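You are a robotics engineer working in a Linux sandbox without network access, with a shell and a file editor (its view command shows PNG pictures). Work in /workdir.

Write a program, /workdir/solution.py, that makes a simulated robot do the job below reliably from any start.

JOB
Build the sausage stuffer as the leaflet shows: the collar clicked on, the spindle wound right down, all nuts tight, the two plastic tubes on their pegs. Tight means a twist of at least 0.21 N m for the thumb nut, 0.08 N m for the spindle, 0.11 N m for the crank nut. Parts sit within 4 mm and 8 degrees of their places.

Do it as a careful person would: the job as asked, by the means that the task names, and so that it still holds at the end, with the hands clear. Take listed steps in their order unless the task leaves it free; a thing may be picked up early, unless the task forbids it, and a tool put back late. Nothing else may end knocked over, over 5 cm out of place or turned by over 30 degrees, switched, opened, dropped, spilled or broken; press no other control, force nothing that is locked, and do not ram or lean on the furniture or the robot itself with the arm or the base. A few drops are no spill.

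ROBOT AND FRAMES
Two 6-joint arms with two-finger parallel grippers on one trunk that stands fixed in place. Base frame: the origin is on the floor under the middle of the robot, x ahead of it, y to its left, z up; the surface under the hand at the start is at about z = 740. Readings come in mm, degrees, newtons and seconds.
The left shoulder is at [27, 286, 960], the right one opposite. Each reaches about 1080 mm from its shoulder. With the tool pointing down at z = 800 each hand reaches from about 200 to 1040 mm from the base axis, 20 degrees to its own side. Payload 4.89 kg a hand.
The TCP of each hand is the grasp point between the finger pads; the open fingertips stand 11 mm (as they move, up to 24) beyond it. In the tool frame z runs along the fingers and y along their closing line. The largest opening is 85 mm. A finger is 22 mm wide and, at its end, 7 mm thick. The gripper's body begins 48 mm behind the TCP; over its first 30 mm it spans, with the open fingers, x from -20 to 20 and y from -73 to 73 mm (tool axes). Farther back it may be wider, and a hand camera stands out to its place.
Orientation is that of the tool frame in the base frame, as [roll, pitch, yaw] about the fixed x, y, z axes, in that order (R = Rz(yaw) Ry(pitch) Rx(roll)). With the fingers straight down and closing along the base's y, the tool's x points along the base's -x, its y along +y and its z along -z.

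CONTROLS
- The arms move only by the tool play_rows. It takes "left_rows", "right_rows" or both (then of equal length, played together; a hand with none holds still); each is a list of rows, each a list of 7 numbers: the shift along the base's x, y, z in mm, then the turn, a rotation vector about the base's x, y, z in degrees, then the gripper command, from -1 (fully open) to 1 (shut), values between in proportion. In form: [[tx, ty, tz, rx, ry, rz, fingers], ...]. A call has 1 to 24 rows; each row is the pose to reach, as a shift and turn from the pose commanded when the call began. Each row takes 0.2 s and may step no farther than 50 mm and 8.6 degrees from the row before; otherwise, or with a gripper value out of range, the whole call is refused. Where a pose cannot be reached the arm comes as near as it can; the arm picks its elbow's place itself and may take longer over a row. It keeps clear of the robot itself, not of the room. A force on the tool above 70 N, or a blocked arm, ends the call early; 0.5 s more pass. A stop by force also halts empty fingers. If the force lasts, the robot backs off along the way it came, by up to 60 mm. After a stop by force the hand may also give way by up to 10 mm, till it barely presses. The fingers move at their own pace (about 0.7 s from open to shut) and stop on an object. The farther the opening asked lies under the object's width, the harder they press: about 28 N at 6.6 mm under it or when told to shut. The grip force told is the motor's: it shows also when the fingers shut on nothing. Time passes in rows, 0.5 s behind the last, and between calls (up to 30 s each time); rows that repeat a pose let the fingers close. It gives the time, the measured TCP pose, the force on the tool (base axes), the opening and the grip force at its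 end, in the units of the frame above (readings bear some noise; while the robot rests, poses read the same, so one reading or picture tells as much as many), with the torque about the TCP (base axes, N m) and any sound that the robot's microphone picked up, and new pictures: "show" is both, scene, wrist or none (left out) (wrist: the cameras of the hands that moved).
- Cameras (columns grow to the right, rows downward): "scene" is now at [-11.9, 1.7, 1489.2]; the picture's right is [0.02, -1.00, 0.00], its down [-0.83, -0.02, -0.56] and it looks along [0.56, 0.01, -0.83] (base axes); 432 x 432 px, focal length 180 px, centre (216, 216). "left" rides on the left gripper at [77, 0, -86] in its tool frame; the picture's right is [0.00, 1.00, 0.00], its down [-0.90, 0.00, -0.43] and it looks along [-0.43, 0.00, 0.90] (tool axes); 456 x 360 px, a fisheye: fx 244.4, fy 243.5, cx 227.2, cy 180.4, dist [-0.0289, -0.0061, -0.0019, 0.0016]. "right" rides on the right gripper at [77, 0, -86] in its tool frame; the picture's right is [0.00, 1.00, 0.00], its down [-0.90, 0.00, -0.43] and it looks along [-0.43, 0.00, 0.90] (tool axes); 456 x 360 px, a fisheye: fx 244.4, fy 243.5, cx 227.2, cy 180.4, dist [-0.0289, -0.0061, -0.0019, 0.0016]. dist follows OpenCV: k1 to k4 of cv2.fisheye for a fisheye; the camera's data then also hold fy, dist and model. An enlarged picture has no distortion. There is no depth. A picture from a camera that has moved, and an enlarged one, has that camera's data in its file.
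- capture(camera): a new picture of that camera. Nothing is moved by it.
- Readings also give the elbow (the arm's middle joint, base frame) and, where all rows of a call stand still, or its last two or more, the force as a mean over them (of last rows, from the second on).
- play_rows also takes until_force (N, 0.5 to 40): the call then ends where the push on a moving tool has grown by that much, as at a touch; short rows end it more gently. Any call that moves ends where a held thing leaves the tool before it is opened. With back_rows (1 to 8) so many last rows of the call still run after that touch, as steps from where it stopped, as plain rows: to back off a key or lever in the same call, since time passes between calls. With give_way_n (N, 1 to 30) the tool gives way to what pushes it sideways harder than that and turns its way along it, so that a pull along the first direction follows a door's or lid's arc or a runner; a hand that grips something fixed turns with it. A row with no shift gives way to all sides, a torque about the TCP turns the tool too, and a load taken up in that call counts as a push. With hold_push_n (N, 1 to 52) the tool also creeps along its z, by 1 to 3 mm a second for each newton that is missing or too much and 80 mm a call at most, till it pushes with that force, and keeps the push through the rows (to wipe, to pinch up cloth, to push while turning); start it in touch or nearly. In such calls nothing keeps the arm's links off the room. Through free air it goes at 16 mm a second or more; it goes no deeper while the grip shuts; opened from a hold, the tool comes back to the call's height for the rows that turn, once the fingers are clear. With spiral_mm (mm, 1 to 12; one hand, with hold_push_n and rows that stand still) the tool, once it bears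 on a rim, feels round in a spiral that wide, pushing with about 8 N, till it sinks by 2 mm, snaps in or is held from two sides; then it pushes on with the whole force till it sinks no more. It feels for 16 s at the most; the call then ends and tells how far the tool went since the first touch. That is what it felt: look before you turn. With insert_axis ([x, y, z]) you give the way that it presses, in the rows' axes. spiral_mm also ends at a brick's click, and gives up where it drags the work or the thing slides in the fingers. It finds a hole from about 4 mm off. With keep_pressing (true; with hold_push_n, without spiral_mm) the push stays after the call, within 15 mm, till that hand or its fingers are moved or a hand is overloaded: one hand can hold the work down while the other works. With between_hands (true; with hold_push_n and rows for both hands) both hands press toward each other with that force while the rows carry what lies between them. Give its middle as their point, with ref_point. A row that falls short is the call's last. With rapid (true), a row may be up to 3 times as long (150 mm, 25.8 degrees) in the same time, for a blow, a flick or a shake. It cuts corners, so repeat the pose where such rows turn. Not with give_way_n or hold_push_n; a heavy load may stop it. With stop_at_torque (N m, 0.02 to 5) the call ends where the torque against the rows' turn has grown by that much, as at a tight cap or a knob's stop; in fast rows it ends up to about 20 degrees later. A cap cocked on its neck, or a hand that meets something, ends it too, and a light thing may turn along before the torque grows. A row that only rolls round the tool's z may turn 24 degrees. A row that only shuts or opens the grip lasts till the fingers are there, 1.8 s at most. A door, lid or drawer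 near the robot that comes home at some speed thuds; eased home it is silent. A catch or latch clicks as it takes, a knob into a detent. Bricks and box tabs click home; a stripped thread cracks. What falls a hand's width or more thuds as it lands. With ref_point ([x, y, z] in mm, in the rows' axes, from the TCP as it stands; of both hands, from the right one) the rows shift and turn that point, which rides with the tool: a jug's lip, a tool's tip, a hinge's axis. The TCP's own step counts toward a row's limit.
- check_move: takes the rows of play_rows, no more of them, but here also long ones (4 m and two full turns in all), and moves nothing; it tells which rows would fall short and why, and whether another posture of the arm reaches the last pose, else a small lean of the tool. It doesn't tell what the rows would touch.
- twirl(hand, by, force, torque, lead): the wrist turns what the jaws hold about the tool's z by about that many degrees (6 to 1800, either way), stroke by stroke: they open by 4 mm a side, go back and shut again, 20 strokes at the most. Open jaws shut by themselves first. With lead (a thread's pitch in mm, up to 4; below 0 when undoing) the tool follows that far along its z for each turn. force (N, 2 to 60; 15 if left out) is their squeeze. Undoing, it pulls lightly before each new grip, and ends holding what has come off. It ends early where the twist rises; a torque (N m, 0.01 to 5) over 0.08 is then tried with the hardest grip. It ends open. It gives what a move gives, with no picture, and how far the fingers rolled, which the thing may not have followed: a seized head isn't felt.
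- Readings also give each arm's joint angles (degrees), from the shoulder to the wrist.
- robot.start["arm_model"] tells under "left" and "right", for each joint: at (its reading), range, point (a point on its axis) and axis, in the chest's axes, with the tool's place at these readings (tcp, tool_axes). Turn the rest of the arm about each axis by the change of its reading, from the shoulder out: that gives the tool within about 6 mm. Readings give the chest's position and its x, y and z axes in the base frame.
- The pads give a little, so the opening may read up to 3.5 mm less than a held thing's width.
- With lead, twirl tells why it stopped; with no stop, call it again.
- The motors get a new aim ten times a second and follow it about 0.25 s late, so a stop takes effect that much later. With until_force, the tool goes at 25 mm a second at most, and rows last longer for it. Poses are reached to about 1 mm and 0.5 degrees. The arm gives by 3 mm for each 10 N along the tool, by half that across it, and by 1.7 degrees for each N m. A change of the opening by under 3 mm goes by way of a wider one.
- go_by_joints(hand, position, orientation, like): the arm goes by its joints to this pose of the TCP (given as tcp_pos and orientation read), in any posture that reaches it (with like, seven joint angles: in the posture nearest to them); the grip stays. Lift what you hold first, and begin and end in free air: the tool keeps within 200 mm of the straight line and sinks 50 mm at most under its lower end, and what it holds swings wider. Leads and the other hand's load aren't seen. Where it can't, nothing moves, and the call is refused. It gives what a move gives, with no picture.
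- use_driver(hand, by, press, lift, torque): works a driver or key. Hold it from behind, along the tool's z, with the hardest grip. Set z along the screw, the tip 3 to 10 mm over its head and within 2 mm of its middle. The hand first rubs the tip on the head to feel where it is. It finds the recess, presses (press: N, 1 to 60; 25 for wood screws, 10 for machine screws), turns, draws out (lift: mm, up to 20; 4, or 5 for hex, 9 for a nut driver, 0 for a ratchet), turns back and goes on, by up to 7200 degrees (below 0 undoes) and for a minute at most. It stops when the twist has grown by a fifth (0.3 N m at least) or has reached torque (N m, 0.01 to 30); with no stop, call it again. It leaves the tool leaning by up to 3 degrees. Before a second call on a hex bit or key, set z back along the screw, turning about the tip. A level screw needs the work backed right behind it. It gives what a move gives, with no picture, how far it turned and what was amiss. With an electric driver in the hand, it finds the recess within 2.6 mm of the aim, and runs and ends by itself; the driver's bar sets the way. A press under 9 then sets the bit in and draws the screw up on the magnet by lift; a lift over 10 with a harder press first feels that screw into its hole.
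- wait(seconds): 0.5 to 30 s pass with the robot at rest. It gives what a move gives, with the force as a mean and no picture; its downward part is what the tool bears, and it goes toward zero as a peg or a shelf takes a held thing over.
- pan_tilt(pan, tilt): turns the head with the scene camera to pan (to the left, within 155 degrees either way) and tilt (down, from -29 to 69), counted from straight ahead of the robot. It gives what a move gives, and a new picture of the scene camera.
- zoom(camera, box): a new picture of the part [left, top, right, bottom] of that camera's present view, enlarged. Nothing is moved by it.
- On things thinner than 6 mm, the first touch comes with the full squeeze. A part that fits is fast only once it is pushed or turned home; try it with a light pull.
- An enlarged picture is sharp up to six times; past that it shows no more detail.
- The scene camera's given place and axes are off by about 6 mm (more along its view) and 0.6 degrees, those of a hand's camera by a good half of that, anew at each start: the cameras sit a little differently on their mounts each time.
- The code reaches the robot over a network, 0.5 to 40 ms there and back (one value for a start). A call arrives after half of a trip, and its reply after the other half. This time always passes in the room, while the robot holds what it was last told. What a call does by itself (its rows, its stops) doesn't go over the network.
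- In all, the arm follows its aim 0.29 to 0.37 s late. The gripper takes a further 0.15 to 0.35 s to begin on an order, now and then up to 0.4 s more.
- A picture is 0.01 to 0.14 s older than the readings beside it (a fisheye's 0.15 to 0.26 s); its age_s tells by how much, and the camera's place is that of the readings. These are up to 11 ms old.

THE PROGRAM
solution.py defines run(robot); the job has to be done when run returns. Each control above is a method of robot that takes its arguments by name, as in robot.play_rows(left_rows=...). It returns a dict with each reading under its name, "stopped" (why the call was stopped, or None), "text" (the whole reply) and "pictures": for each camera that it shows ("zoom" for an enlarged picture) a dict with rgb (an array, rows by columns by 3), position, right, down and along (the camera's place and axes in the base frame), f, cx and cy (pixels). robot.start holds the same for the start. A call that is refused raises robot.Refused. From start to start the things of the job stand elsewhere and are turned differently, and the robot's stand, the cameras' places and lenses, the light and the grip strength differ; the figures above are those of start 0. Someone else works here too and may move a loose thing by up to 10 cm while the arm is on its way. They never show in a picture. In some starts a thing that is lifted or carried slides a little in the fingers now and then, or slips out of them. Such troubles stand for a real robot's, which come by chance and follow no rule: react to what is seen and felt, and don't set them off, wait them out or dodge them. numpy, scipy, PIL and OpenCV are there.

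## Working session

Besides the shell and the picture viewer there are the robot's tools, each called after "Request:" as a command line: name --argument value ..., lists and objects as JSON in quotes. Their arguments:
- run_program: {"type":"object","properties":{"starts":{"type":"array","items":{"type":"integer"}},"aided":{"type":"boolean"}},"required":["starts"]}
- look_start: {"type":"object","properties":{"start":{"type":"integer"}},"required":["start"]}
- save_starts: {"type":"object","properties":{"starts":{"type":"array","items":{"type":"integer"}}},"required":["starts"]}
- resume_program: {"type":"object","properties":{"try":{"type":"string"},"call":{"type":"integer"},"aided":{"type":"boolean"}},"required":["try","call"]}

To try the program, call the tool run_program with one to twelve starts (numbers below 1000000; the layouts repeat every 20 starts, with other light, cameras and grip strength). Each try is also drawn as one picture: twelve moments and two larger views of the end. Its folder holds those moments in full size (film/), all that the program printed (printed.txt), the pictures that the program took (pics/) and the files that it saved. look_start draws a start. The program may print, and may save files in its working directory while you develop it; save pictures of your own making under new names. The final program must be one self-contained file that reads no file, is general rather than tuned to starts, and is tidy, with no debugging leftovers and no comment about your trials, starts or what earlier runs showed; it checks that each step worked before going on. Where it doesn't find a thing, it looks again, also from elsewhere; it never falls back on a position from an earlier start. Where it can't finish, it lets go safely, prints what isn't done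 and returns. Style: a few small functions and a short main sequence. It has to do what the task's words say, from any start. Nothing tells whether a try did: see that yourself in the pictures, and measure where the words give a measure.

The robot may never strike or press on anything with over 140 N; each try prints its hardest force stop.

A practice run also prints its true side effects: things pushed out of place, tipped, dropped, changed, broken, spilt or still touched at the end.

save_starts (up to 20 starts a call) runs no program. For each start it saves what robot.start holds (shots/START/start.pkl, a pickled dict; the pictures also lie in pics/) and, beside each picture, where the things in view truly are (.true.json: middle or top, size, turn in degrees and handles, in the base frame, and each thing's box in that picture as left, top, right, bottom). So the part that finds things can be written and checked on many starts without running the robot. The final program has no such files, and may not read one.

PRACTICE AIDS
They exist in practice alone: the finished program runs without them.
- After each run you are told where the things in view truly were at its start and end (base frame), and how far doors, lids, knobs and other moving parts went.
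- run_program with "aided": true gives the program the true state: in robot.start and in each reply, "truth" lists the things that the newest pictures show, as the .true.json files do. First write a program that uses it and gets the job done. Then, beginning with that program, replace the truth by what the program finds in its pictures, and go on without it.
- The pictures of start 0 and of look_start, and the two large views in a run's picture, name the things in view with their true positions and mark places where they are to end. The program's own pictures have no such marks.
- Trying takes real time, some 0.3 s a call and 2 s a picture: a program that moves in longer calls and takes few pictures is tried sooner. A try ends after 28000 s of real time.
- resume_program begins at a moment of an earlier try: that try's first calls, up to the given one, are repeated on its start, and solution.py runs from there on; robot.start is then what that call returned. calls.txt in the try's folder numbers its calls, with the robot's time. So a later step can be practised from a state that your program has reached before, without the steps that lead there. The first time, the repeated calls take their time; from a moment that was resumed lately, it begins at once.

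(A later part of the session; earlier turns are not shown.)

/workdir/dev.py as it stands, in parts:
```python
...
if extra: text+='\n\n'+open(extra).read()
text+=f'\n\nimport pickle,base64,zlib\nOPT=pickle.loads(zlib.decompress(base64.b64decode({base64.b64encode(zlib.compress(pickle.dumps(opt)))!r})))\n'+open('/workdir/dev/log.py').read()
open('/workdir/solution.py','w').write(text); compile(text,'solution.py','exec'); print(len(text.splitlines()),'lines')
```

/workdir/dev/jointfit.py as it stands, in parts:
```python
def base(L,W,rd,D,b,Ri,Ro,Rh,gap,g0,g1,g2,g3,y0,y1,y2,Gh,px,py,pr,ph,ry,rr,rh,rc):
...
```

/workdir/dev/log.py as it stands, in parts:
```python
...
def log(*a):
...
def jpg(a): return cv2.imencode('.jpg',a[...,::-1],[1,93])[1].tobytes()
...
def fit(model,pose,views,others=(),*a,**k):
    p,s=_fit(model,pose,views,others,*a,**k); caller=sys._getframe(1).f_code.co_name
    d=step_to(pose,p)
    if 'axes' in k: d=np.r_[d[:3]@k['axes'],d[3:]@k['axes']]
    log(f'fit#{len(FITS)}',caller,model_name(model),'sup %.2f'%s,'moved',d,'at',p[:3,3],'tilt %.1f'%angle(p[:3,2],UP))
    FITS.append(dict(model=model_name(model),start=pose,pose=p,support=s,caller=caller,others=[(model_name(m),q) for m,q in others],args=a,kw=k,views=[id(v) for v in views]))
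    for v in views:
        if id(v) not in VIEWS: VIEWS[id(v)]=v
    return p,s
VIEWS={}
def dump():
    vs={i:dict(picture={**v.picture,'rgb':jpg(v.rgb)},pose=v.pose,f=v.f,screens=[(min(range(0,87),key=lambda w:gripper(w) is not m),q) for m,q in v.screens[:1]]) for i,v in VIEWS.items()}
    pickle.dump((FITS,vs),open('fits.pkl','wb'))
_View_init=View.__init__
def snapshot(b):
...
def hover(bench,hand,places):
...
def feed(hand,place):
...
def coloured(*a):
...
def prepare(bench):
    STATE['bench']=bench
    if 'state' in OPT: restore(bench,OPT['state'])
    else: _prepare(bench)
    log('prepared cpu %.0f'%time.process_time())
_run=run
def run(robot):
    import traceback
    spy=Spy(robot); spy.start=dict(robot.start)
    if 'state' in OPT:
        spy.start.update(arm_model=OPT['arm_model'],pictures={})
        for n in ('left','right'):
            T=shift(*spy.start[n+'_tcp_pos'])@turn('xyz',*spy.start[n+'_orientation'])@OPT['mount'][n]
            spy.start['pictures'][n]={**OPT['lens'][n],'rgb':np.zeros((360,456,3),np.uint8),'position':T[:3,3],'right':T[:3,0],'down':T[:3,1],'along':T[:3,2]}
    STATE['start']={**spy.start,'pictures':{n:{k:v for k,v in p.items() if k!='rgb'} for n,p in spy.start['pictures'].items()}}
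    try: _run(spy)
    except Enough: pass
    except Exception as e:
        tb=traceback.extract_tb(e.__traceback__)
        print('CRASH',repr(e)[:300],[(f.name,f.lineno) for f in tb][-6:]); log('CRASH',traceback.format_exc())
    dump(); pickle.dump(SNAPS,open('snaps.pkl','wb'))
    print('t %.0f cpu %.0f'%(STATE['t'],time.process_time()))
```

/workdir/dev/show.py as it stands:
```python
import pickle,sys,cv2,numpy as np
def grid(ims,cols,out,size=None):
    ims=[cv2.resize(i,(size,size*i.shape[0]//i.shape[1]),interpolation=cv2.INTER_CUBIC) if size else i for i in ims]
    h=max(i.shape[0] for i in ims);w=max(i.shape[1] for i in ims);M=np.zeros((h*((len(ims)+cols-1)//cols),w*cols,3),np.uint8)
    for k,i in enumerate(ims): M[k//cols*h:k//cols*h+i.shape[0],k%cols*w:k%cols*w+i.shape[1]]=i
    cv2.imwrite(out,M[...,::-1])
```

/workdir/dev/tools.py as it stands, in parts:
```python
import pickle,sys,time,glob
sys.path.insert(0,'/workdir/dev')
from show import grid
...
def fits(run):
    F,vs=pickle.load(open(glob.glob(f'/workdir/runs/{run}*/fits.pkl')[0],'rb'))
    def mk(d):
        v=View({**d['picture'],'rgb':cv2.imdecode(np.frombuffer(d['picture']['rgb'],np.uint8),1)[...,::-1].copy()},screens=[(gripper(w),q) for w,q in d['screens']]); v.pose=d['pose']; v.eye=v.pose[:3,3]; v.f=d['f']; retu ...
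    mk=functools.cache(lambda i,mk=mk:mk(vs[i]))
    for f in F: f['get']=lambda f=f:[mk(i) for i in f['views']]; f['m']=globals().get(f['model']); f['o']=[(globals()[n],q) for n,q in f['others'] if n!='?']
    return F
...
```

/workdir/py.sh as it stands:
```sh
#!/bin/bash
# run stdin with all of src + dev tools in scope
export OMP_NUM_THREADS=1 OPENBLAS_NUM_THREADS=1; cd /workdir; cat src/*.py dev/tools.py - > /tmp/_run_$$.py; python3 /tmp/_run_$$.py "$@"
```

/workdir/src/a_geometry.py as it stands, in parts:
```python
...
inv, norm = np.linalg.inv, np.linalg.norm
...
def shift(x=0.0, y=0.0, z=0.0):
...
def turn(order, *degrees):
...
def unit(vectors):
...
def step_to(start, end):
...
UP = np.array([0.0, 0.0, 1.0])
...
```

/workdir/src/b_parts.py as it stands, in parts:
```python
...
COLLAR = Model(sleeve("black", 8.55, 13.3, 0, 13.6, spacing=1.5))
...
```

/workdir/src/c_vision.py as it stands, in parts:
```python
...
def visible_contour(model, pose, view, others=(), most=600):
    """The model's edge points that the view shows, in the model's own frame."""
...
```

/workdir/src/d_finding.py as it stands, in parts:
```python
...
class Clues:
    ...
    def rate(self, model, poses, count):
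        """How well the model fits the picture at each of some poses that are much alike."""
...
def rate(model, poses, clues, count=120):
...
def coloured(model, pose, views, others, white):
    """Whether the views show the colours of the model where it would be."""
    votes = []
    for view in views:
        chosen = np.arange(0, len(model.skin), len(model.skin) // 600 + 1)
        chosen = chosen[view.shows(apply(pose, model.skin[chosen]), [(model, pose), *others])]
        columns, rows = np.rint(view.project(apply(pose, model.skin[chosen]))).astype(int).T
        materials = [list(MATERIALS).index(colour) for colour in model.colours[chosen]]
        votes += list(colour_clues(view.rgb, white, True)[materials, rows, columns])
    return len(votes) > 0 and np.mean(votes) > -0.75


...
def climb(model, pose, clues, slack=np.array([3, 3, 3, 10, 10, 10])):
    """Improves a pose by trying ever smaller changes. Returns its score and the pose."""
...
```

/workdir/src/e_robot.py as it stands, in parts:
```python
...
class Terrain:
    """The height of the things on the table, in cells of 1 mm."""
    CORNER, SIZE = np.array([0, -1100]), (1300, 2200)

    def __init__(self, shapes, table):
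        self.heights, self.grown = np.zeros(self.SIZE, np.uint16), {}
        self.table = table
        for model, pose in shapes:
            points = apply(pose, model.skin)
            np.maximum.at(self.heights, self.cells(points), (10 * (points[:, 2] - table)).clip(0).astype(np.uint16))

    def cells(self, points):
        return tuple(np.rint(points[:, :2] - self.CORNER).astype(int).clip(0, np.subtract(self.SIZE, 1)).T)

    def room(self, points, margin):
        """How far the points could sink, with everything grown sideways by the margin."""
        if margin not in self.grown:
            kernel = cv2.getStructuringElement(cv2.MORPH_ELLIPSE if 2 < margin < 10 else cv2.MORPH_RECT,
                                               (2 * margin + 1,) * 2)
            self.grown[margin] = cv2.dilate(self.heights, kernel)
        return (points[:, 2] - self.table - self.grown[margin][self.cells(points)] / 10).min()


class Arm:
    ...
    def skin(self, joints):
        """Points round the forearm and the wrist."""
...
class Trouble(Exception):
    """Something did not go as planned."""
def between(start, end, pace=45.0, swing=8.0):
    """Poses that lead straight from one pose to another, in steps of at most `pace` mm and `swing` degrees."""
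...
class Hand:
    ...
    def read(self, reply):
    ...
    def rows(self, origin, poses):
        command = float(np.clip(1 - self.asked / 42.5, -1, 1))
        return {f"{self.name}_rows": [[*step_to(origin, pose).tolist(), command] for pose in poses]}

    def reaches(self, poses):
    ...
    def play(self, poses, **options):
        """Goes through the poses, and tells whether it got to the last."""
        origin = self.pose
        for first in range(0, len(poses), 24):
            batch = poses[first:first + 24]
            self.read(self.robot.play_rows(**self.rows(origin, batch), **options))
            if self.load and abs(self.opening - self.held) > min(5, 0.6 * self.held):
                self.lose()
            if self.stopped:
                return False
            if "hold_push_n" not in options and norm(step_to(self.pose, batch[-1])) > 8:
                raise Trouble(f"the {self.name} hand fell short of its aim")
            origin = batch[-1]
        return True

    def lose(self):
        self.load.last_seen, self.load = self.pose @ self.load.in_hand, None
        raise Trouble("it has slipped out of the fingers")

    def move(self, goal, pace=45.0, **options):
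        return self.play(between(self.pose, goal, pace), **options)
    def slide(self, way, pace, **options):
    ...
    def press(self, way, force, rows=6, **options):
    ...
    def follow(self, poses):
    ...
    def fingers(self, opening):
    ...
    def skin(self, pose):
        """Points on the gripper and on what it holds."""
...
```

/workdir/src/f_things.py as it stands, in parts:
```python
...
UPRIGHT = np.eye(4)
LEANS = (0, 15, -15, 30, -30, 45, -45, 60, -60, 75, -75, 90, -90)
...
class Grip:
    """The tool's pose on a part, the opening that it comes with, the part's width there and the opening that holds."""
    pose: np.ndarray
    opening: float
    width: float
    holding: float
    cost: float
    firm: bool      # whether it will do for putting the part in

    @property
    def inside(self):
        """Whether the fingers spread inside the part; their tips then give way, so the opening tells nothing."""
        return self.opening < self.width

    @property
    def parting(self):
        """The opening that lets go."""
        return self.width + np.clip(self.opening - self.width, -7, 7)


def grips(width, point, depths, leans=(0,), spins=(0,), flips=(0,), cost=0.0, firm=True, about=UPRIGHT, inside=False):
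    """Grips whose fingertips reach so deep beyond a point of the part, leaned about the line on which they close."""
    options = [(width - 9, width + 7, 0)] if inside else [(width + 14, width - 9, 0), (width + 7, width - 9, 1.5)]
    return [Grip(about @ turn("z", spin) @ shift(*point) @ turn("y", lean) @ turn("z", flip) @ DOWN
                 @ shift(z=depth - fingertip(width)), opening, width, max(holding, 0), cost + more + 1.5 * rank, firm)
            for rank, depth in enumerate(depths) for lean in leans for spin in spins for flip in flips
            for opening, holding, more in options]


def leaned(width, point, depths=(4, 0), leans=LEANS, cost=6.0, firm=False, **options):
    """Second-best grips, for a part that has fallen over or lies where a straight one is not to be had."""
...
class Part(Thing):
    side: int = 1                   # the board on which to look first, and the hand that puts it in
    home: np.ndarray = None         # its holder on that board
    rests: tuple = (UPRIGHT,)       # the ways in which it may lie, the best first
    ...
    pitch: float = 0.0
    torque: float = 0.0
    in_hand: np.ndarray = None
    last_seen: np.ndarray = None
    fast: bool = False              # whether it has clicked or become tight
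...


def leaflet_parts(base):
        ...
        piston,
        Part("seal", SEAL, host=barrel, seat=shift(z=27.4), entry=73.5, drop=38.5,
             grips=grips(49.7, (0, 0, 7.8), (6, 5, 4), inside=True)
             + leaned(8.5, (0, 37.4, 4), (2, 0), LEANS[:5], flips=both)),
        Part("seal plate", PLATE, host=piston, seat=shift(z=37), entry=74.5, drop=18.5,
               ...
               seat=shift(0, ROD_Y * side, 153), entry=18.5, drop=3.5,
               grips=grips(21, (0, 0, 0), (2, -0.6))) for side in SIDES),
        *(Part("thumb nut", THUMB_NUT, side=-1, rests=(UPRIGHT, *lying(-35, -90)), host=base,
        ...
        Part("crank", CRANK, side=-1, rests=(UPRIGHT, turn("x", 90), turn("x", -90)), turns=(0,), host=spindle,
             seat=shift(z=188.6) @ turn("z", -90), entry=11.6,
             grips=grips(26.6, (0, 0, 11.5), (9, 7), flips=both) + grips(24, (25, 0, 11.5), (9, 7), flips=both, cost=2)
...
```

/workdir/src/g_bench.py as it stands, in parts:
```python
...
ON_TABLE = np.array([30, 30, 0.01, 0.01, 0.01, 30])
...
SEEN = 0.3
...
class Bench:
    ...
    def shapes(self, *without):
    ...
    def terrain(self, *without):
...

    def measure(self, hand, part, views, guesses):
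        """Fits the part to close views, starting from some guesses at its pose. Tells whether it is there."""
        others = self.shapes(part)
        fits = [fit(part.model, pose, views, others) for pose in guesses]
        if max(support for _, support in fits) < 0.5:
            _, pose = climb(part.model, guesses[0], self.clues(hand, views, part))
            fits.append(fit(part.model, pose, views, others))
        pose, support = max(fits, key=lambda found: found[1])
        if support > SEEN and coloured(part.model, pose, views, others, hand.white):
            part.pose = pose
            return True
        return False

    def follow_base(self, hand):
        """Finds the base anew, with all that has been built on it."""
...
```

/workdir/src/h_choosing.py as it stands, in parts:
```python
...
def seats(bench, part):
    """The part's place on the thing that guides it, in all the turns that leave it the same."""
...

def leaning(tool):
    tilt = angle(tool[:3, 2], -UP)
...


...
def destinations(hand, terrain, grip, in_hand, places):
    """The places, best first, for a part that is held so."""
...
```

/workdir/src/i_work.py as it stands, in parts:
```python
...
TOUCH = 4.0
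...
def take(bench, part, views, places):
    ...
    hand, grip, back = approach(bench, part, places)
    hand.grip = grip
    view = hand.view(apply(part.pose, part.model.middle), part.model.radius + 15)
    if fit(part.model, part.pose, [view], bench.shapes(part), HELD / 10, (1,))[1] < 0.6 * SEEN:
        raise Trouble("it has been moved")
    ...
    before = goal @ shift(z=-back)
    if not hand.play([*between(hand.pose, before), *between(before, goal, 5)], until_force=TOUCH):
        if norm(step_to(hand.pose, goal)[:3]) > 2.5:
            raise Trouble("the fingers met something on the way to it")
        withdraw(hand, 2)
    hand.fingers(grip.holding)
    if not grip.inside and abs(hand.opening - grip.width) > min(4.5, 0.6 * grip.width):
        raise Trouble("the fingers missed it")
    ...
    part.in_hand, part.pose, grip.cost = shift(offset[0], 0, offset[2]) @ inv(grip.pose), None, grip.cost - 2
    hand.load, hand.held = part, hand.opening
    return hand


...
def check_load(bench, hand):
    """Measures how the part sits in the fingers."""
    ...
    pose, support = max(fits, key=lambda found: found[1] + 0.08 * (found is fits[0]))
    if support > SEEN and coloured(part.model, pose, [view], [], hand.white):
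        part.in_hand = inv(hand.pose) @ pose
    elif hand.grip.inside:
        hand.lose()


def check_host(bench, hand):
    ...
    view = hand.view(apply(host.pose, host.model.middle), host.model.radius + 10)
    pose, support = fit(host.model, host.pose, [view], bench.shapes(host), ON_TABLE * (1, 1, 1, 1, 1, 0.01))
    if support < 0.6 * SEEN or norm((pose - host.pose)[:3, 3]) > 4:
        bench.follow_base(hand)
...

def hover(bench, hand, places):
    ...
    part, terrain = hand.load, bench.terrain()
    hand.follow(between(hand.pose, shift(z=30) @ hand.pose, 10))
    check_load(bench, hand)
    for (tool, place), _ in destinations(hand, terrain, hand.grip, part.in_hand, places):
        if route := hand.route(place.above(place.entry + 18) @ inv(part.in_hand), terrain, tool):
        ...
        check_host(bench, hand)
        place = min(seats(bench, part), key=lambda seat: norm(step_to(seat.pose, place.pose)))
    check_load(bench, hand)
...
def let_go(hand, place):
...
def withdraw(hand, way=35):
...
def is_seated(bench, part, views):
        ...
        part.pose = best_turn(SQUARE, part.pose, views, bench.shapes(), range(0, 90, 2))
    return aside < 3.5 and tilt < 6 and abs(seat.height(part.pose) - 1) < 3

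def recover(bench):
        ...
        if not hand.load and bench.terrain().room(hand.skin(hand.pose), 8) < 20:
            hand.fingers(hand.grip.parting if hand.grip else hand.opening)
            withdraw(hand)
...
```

```bash
cd /workdir; cat > dev/ed.py <<'EOF'
def sub(f,a,b):
    f='/workdir/'+(f if '/' in f else __import__('glob').glob(f'/workdir/src/{f}_*.py')[0][9:])
    s=open(f).read(); assert s.count(a)==1,(f,s.count(a),a); open(f,'w').write(s.replace(a,b))
EOF
python3 - <<'EOF'
import sys; sys.path.insert(0,'dev')
from ed import sub
# grips
sub('f','''    @property
    def inside(self):
        """Whether the fingers spread inside the part; their tips then give way, so the opening tells nothing."""
        return self.opening < self.width

    @property
    def parting(self):
        """The opening that lets go."""
        return self.width + np.clip(self.opening - self.width, -7, 7)
''','''    @property
    def holding(self):
        return max(self.width - 9, 0)

    @property
    def parting(self):
        return self.width + 7
''')
sub('f','''    """The tool's pose on a part, the opening that it comes with, the part's width there and the opening that holds."""
    pose: np.ndarray
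    opening: float
    width: float
    holding: float
    cost: float
    firm: bool      # whether it will do for putting the part in
''','''    """The tool's pose on a part, the opening that it comes with and the part's width there."""
    pose: np.ndarray
    opening: float
    width: float
    cost: float
    firm: bool      # whether it will do for putting the part in
    grope: float    # how much farther the fingertips feel for the ground, round a thin part
''')
sub('f','''about=UPRIGHT, inside=False):''','''about=UPRIGHT, grope=0.0):''')
sub('f','''    options = [(width - 9, width + 7, 0)] if inside else [(width + 14, width - 9, 0), (width + 7, width - 9, 1.5)]
''','')
sub('f','''opening, width, max(holding, 0), cost + more + 1.5 * rank, firm)
            for rank, depth in enumerate(depths) for lean in leans for spin in spins for flip in flips
            for opening, holding, more in options]''','''width + gap, width, cost + more + 1.5 * rank, firm, grope)
            for rank, depth in enumerate(depths) for lean in leans for spin in spins for flip in flips
            for gap, more in ((14, 0), (7, 1.5))]''')
sub('f','''entry=73.5, drop=38.5,
             grips=grips(49.7, (0, 0, 7.8), (6, 5, 4), inside=True)
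             + leaned(8.5, (0, 37.4, 4), (2, 0), LEANS[:5], flips=both)),''','''entry=73.5, drop=72,
             grips=grips(8.5, (0, 37.4, 7.8), [5], flips=both)
             + leaned(8.5, (0, 37.4, 4), (1, -1), LEANS[1:5], flips=both)),''')
sub('f','''grips=grips(21, (0, 0, 0), (2, -0.6))) for side''','''grips=grips(21, (0, 0, 0), [2]) + grips(21, (0, 0, 0), [-0.6], cost=1.5, grope=2.5))
          for side''')
sub('f','''    torque: float = 0.0
''','''    torque: float = 0.0
    sag: float = 0.0                # how far it may tilt until the next part holds it
''')
sub('f',"turn(\"z\", -90), entry=11.6,","turn(\"z\", -90), entry=11.6, sag=7,")
# robot
sub('e','''        return {f"{self.name}_rows": [[*step_to(origin, pose).tolist(), command] for pose in poses]}
''','''        steps = np.array([step_to(origin, pose) for pose in poses])
        for before, step in zip(steps, steps[1:]):
            step[3:] = min(step[3:], step[3:] - 360 * unit(step[3:]), key=lambda turned: norm(turned - before[3:]))
        return {f"{self.name}_rows": [[*step.tolist(), command] for step in steps]}
''')
sub('e','''    def lose(self):
        self.load.last_seen, self.load = self.pose @ self.load.in_hand, None
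        raise Trouble("it has slipped out of the fingers")

''','')
sub('e','''                self.lose()
''','''                self.load.last_seen, self.load = self.pose @ self.load.in_hand, None
                raise Trouble("it has slipped out of the fingers")
''')
sub('e','CORNER, SIZE = np.array([0, -1100]), (1300, 2200)','CORNER, SIZE = np.array([100, -900]), (1100, 1700)')
# finding
sub('d','''    """Whether the views show the colours of the model where it would be."""
    votes = []
    for view in views:
        chosen = np.arange(0, len(model.skin), len(model.skin) // 600 + 1)
''','''    """Whether the views show the model's colours where it would be; steel mirrors anything and doesn't count."""
    votes, dyed = [0], np.flatnonzero(model.colours != "steel")
    for view in views if len(dyed) else ():
        chosen = dyed[::len(dyed) // 600 + 1]
''')
sub('d',"    return len(votes) > 0 and np.mean(votes) > -0.75","    return np.mean(votes) > -0.75")
sub('g','''    def measure(self, hand, part, views, guesses):
        """Fits the part to close views, starting from some guesses at its pose. Tells whether it is there."""
        others = self.shapes(part)
        fits = [fit(part.model, pose, views, others) for pose in guesses]
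        if max(support for _, support in fits) < 0.5:
            _, pose = climb(part.model, guesses[0], self.clues(hand, views, part))
            fits.append(fit(part.model, pose, views, others))
        pose, support = max(fits, key=lambda found: found[1])
        if support > SEEN and coloured(part.model, pose, views, others, hand.white):
            part.pose = pose
            return True
        return False
''','''    def measure(self, hand, part, views, guesses):
        """Fits the part to close views, starting from some guesses at its pose. Tells whether it is there."""
        others, clues = self.shapes(part), self.clues(hand, views, part)
        fits = [fit(part.model, pose, views, others) for pose in guesses]
        if max(support for _, support in fits) < 0.5:
            fits.append(fit(part.model, climb(part.model, guesses[0], clues)[1], views, others))
        pose, support = max(fits, key=lambda found: found[1])
        among_others = norm((pose - self.base.pose)[:2, 3]) < 110
        if (support > SEEN and coloured(part.model, pose, views, others, hand.white)
                and (among_others or rate(part.model, pose[None], clues)[0] > 0.2)):
            part.pose = pose
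            return True
        return False
''')
sub('h','''def leaning(tool):''','''def with_slack(part, places):
    """The places, and those that allow it also with the part let go higher up, in case it has slid in the fingers."""
    slacks = {True: (0, 3, 6) if part.drop and not part.pitch else (0,), False: (0, 3, 8, 20)}
    return [dataclasses.replace(place, drop=place.drop + slack, cost=place.cost + slack * (1 if place.final else 3))
            for place in places for slack in slacks[place.final]]


def leaning(tool):''')
# work
sub('i',"    hand.grip = grip\n","")
sub('i',"    hand.load, hand.held = part, hand.opening","    hand.load, hand.grip, hand.held = part, grip, hand.opening")
sub('i',"HELD / 10, (1,))[1] < 0.6 * SEEN:","HELD / 10, (1,))[1] < SEEN:")
sub('i','''    if not hand.play([*between(hand.pose, before), *between(before, goal, 5)], until_force=TOUCH):
        if norm(step_to(hand.pose, goal)[:3]) > 2.5:
            raise Trouble("the fingers met something on the way to it")
        withdraw(hand, 2)
    hand.fingers(grip.holding)
    if not grip.inside and abs(''','''    way = [*between(hand.pose, before), *between(before, goal, 5), *between(goal, goal @ shift(z=grip.grope), 1)]
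    if not hand.play(way, until_force=TOUCH) and norm(step_to(hand.pose, goal)[:3]) > 3.5:
        raise Trouble("the fingers met something on the way to it")
    hand.fingers(grip.holding)
    if abs(''')
sub('i','''    if support > SEEN and coloured(part.model, pose, [view], [], hand.white):
        part.in_hand = inv(hand.pose) @ pose
    elif hand.grip.inside:
        hand.lose()
''','''    if support > SEEN:
        part.in_hand = inv(hand.pose) @ pose
''')
sub('i','''    pose, support = fit(host.model, host.pose, [view], bench.shapes(host), ON_TABLE * (1, 1, 1, 1, 1, 0.01))
''','''    if len(visible_contour(host.model, host.pose, view, bench.shapes(host))[0]) < 30:
        return
    pose, support = fit(host.model, host.pose, [view], bench.shapes(host), ON_TABLE * (1, 1, 1, 1, 1, 0.01))
''')
sub('i','''    hand.follow(between(hand.pose, shift(z=30) @ hand.pose, 10))
    check_load(bench, hand)
    for (tool, place), _ in destinations(hand, terrain, hand.grip, part.in_hand, places):''','''    if terrain.room(hand.skin(hand.pose), 5) < 15:
        hand.follow(between(hand.pose, shift(z=30) @ hand.pose, 10))
    for (tool, place), _ in destinations(hand, terrain, hand.grip, part.in_hand, with_slack(part, places)):''')
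sub('i',"        place = min(seats(bench, part), key=lambda seat: norm(step_to(seat.pose, place.pose)))","        place.pose = min((seat.pose for seat in seats(bench, part)), key=lambda pose: norm(step_to(pose, place.pose)))")
sub('i',"tilt < 6 and abs","tilt < 6 + part.sag and abs")
sub('i',"hand.fingers(hand.grip.parting if hand.grip else hand.opening)","hand.fingers(hand.opening + 7)")
# dev log: keep only jpgs
sub('dev/log.py','''views=[id(v) for v in views]))
    for v in views:
        if id(v) not in VIEWS: VIEWS[id(v)]=v
''','''views=[keep(v) for v in views]))
''')
sub('dev/log.py','''def dump():
    vs={i:dict(picture={**v.picture,'rgb':jpg(v.rgb)},pose=v.pose,f=v.f,screens=[(min(range(0,87),key=lambda w:gripper(w) is not m),q) for m,q in v.screens[:1]]) for i,v in VIEWS.items()}
    pickle.dump((FITS,vs),open('fits.pkl','wb'))
''','''WIDTHS={}; _gripper=gripper
def gripper(w): m=_gripper(w); WIDTHS[id(m)]=w; return m
def keep(v):
    if not hasattr(v,'key'):
        v.key=len(VIEWS); VIEWS[v.key]=dict(picture={**v.picture,'rgb':jpg(v.rgb)},screens=[(WIDTHS[id(m)],q) for m,q in v.screens[:1]])
    VIEWS[v.key].update(pose=v.pose,f=v.f); return v.key
def dump(): pickle.dump((FITS,VIEWS),open('fits.pkl','wb'))
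''')
sub('dev/log.py',"print('t %.0f cpu %.0f'%(STATE['t'],time.process_time()))","print('t %.0f cpu %.0f rss %d'%(STATE['t'],time.process_time(),__import__('resource').getrusage(0).ru_maxrss//1024))")
sub('dev/log.py',"log('prepared cpu %.0f'%time.process_time())","log('prepared cpu %.0f rss %d'%(time.process_time(),__import__('resource').getrusage(0).ru_maxrss//1024))")
sub('dev/tools.py',"glob.glob(f'/workdir/runs/{run}*/fits.pkl')[0]","f'/workdir/runs/{run}/fits.pkl'")
EOF
cat dev/t_plan.py; cat dev/par.sh
```

```text
def blocked(T):
    w=apply(T,(0,0,-250)); return w[0]<335 and 290<abs(w[1])<530 and T[2,3]<800
for i in eval(sys.argv[1]):
    b=layout(i); out=[]; t0=time.process_time()
    for k,part in enumerate(b.parts):
        jobs=[(o,False) for o in in_the_way(b,part)]+[(part,True)]
        for p,final in jobs:
          for rnd in range(4):
            t=time.process_time(); places=(seats(b,p) if final else [])+sidings(b,p); p.pose=squared(p); side=b.side_of(p.pose[:3,3],p.side); got=None
            for s in (side,-side):
                h=b.hands[s]; got=next(((T,g,c) for (T,g),c in approaches(h,b.terrain(p),p,places) if not blocked(T)),None)
                if got: break
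            if not got: out.append(f'{k}:{p.name} NOGRIP'); p.pose=seats(b,p)[0].pose; break
            T,g,c=got; ter=b.terrain(p); cr=crowding(ter,T,max(g.opening,g.width))
            (U,pl),c2=next(destinations(h,ter,g,inv(g.pose),places)); cr2=crowding(ter,U,max(g.width,g.parting)); p.pose=pl.pose
            m=lambda c:round(12/np.exp(c/3))
            if not pl.final or g.cost>=3 or m(cr)<3 or s!=p.side or time.process_time()-t>4 or len(sys.argv)>2:
                out.append(f"{k}:{p.name}{'' if s==p.side else ' OTHER'} g{g.cost:.1f} lean{angle(T[:3,2],-UP):.0f}>{angle(U[:3,2],-UP):.0f} room{m(cr)}>{m(cr2)} {'' if pl.final else 'ASIDE%.0f'%pl.cost} {time.process_time()-t:.0f}s")
            if pl.final or not final: break
        part.placed=True
    print(i,'cpu %.0f'%(time.process_time()-t0),'; '.join(out),flush=True)
#!/bin/bash
# par.sh script "args1" "args2"
cd /workdir; (./py.sh $2 < $1 > /tmp/o1 2>&1 & ./py.sh $3 < $1 > /tmp/o2 2>&1; wait); cat /tmp/o1 /tmp/o2
```

```bash
cd /workdir; cat > dev/x2.py <<'EOF'
_put0=put
def put(bench,h,places):
    part=h.load
    if part.model is not COLLAR: return _put0(bench,h,places)
    place=hover(bench,h,places); feed(h,place)
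    if not place.final: let_go(h,place); withdraw(h); return
    robot=bench.robot
    def tell(tag):
        r=robot.capture(camera='left')
        log('EXP',tag,h.pose[:3,3],h.opening,[(t['name'],t.get('middle')) for t in r['truth'] if any(k in t['name'] for k in('collar','piston','plate'))])
        return r
    r=tell('start'); log('EXP',[t for t in r['truth'] if 'collar' in t['name']]); h.load=None
    def pull(tag):
        robot.wait(seconds=2); h.slide(8*UP,3); robot.wait(seconds=2); tell(tag); h.slide(-9*UP,1.5,until_force=4)
    if int(bench.base.pose[0,3]//25)%2:
        h.fingers(34); tell('dropped'); h.slide(-2*UP,1,until_force=4); h.fingers(17.6); pull('pull after drop')
    h.slide(-7*UP,1,until_force=4); tell('touch'); pull('pull after touch')
    h.press(-UP,15,10); tell('15N'); pull('pull after 15')
    h.fingers(34); h.slide(3*UP,3); h.fingers(17.6); h.press(-UP,25,10); tell('25N'); pull('pull after 25')
    h.fingers(34); z=h.pose[2,3]; withdraw(h,14); h.fingers(19); h.slide(-14*UP,3,until_force=4)
    h.press(-UP,30,10); h.press(-UP,52,15); tell('52N'); h.slide(3*UP,3); h.fingers(34); h.slide((z+1-h.pose[2,3])*UP,2,until_force=4); h.fingers(17.6); pull('pull after 52')
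    h.fingers(34); withdraw(h,60); part.fast=True; part.pose=place.pose
EOF
dev/par.sh dev/t_plan.py "range(0,10)" "range(10,20)" | cut -c1-420; python3 dev.py extra=dev/x2.py last=6 attempts=6
```

```text
0 cpu 15 4:seal g7.5 lean7>15 room12>12 ASIDE10 2s; 13:thumb nut g6.0 lean10>15 room8>12 ASIDE12 2s; 17:white tube NOGRIP
1 cpu 5 
2 cpu 14 4:seal g7.5 lean15>15 room12>12 ASIDE10 4s; 12:thumb nut g6.0 lean7>15 room12>12 ASIDE12 2s; 13:thumb nut g6.0 lean20>30 room12>12 ASIDE12 2s; 16:crank nut g6.0 lean13>15 room12>12 ASIDE12 1s
3 cpu 5 
4 cpu 7 1:crank g0.0 lean1>0 room12>12 ASIDE15 0s; 12:thumb nut g6.0 lean10>15 room12>12 ASIDE12 1s; 15:crank OTHER g0.0 lean0>0 room12>8  0s
5 cpu 7 16:crank nut g6.0 lean6>15 room12>12 ASIDE10 1s
6 cpu 10 4:seal g7.5 lean1>15 room12>12 ASIDE10 3s; 16:crank nut g6.0 lean16>15 room12>12 ASIDE12 1s
7 cpu 8 6:collar g6.0 lean13>15 room12>12 ASIDE10 2s; 9:bridge g6.0 lean1>0 room12>12  0s
8 cpu 12 15:crank g7.5 lean28>30 room12>12 ASIDE14 7s; 15:crank OTHER g0.0 lean0>0 room12>8  0s
9 cpu 9 16:crank nut g6.0 lean1>30 room12>12 ASIDE10 2s; 18:black tube g6.0 lean39>60 room12>12  3s
10 cpu 9 18:black tube g7.5 lean52>45 room12>12  3s
11 cpu 11 1:thumb nut g0.0 lean4>0 room12>12 ASIDE11 0s; 18:black tube g6.0 lean6>8 room12>12 ASIDE19 4s; 18:black tube g6.0 lean38>60 room12>12  2s
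12 cpu 12 17:white tube g7.5 lean39>60 room12>12  4s; 18:black tube g6.0 lean29>30 room12>8  2s
13 cpu 14 4:seal g7.5 lean10>15 room12>12 ASIDE10 3s; 15:crank g3.5 lean3>0 room1>8  0s; 16:crank nut g6.0 lean20>15 room12>12 ASIDE12 1s; 18:black tube g7.5 lean38>60 room12>12  4s
14 cpu 10 15:crank g9.0 lean29>60 room5>12 ASIDE13 4s
15 cpu 5 
16 cpu 10 6:collar g6.0 lean8>15 room8>12 ASIDE10 2s
17 cpu 13 4:seal g7.5 lean19>30 room12>1 ASIDE11 8s
18 cpu 12 15:crank g10.5 lean28>60 room5>12 ASIDE12 4s; 18:black tube g7.5 lean39>60 room12>12  3s
19 cpu 9 16:crank nut g6.0 lean11>15 room12>12 ASIDE12 2s
1755 lines
```

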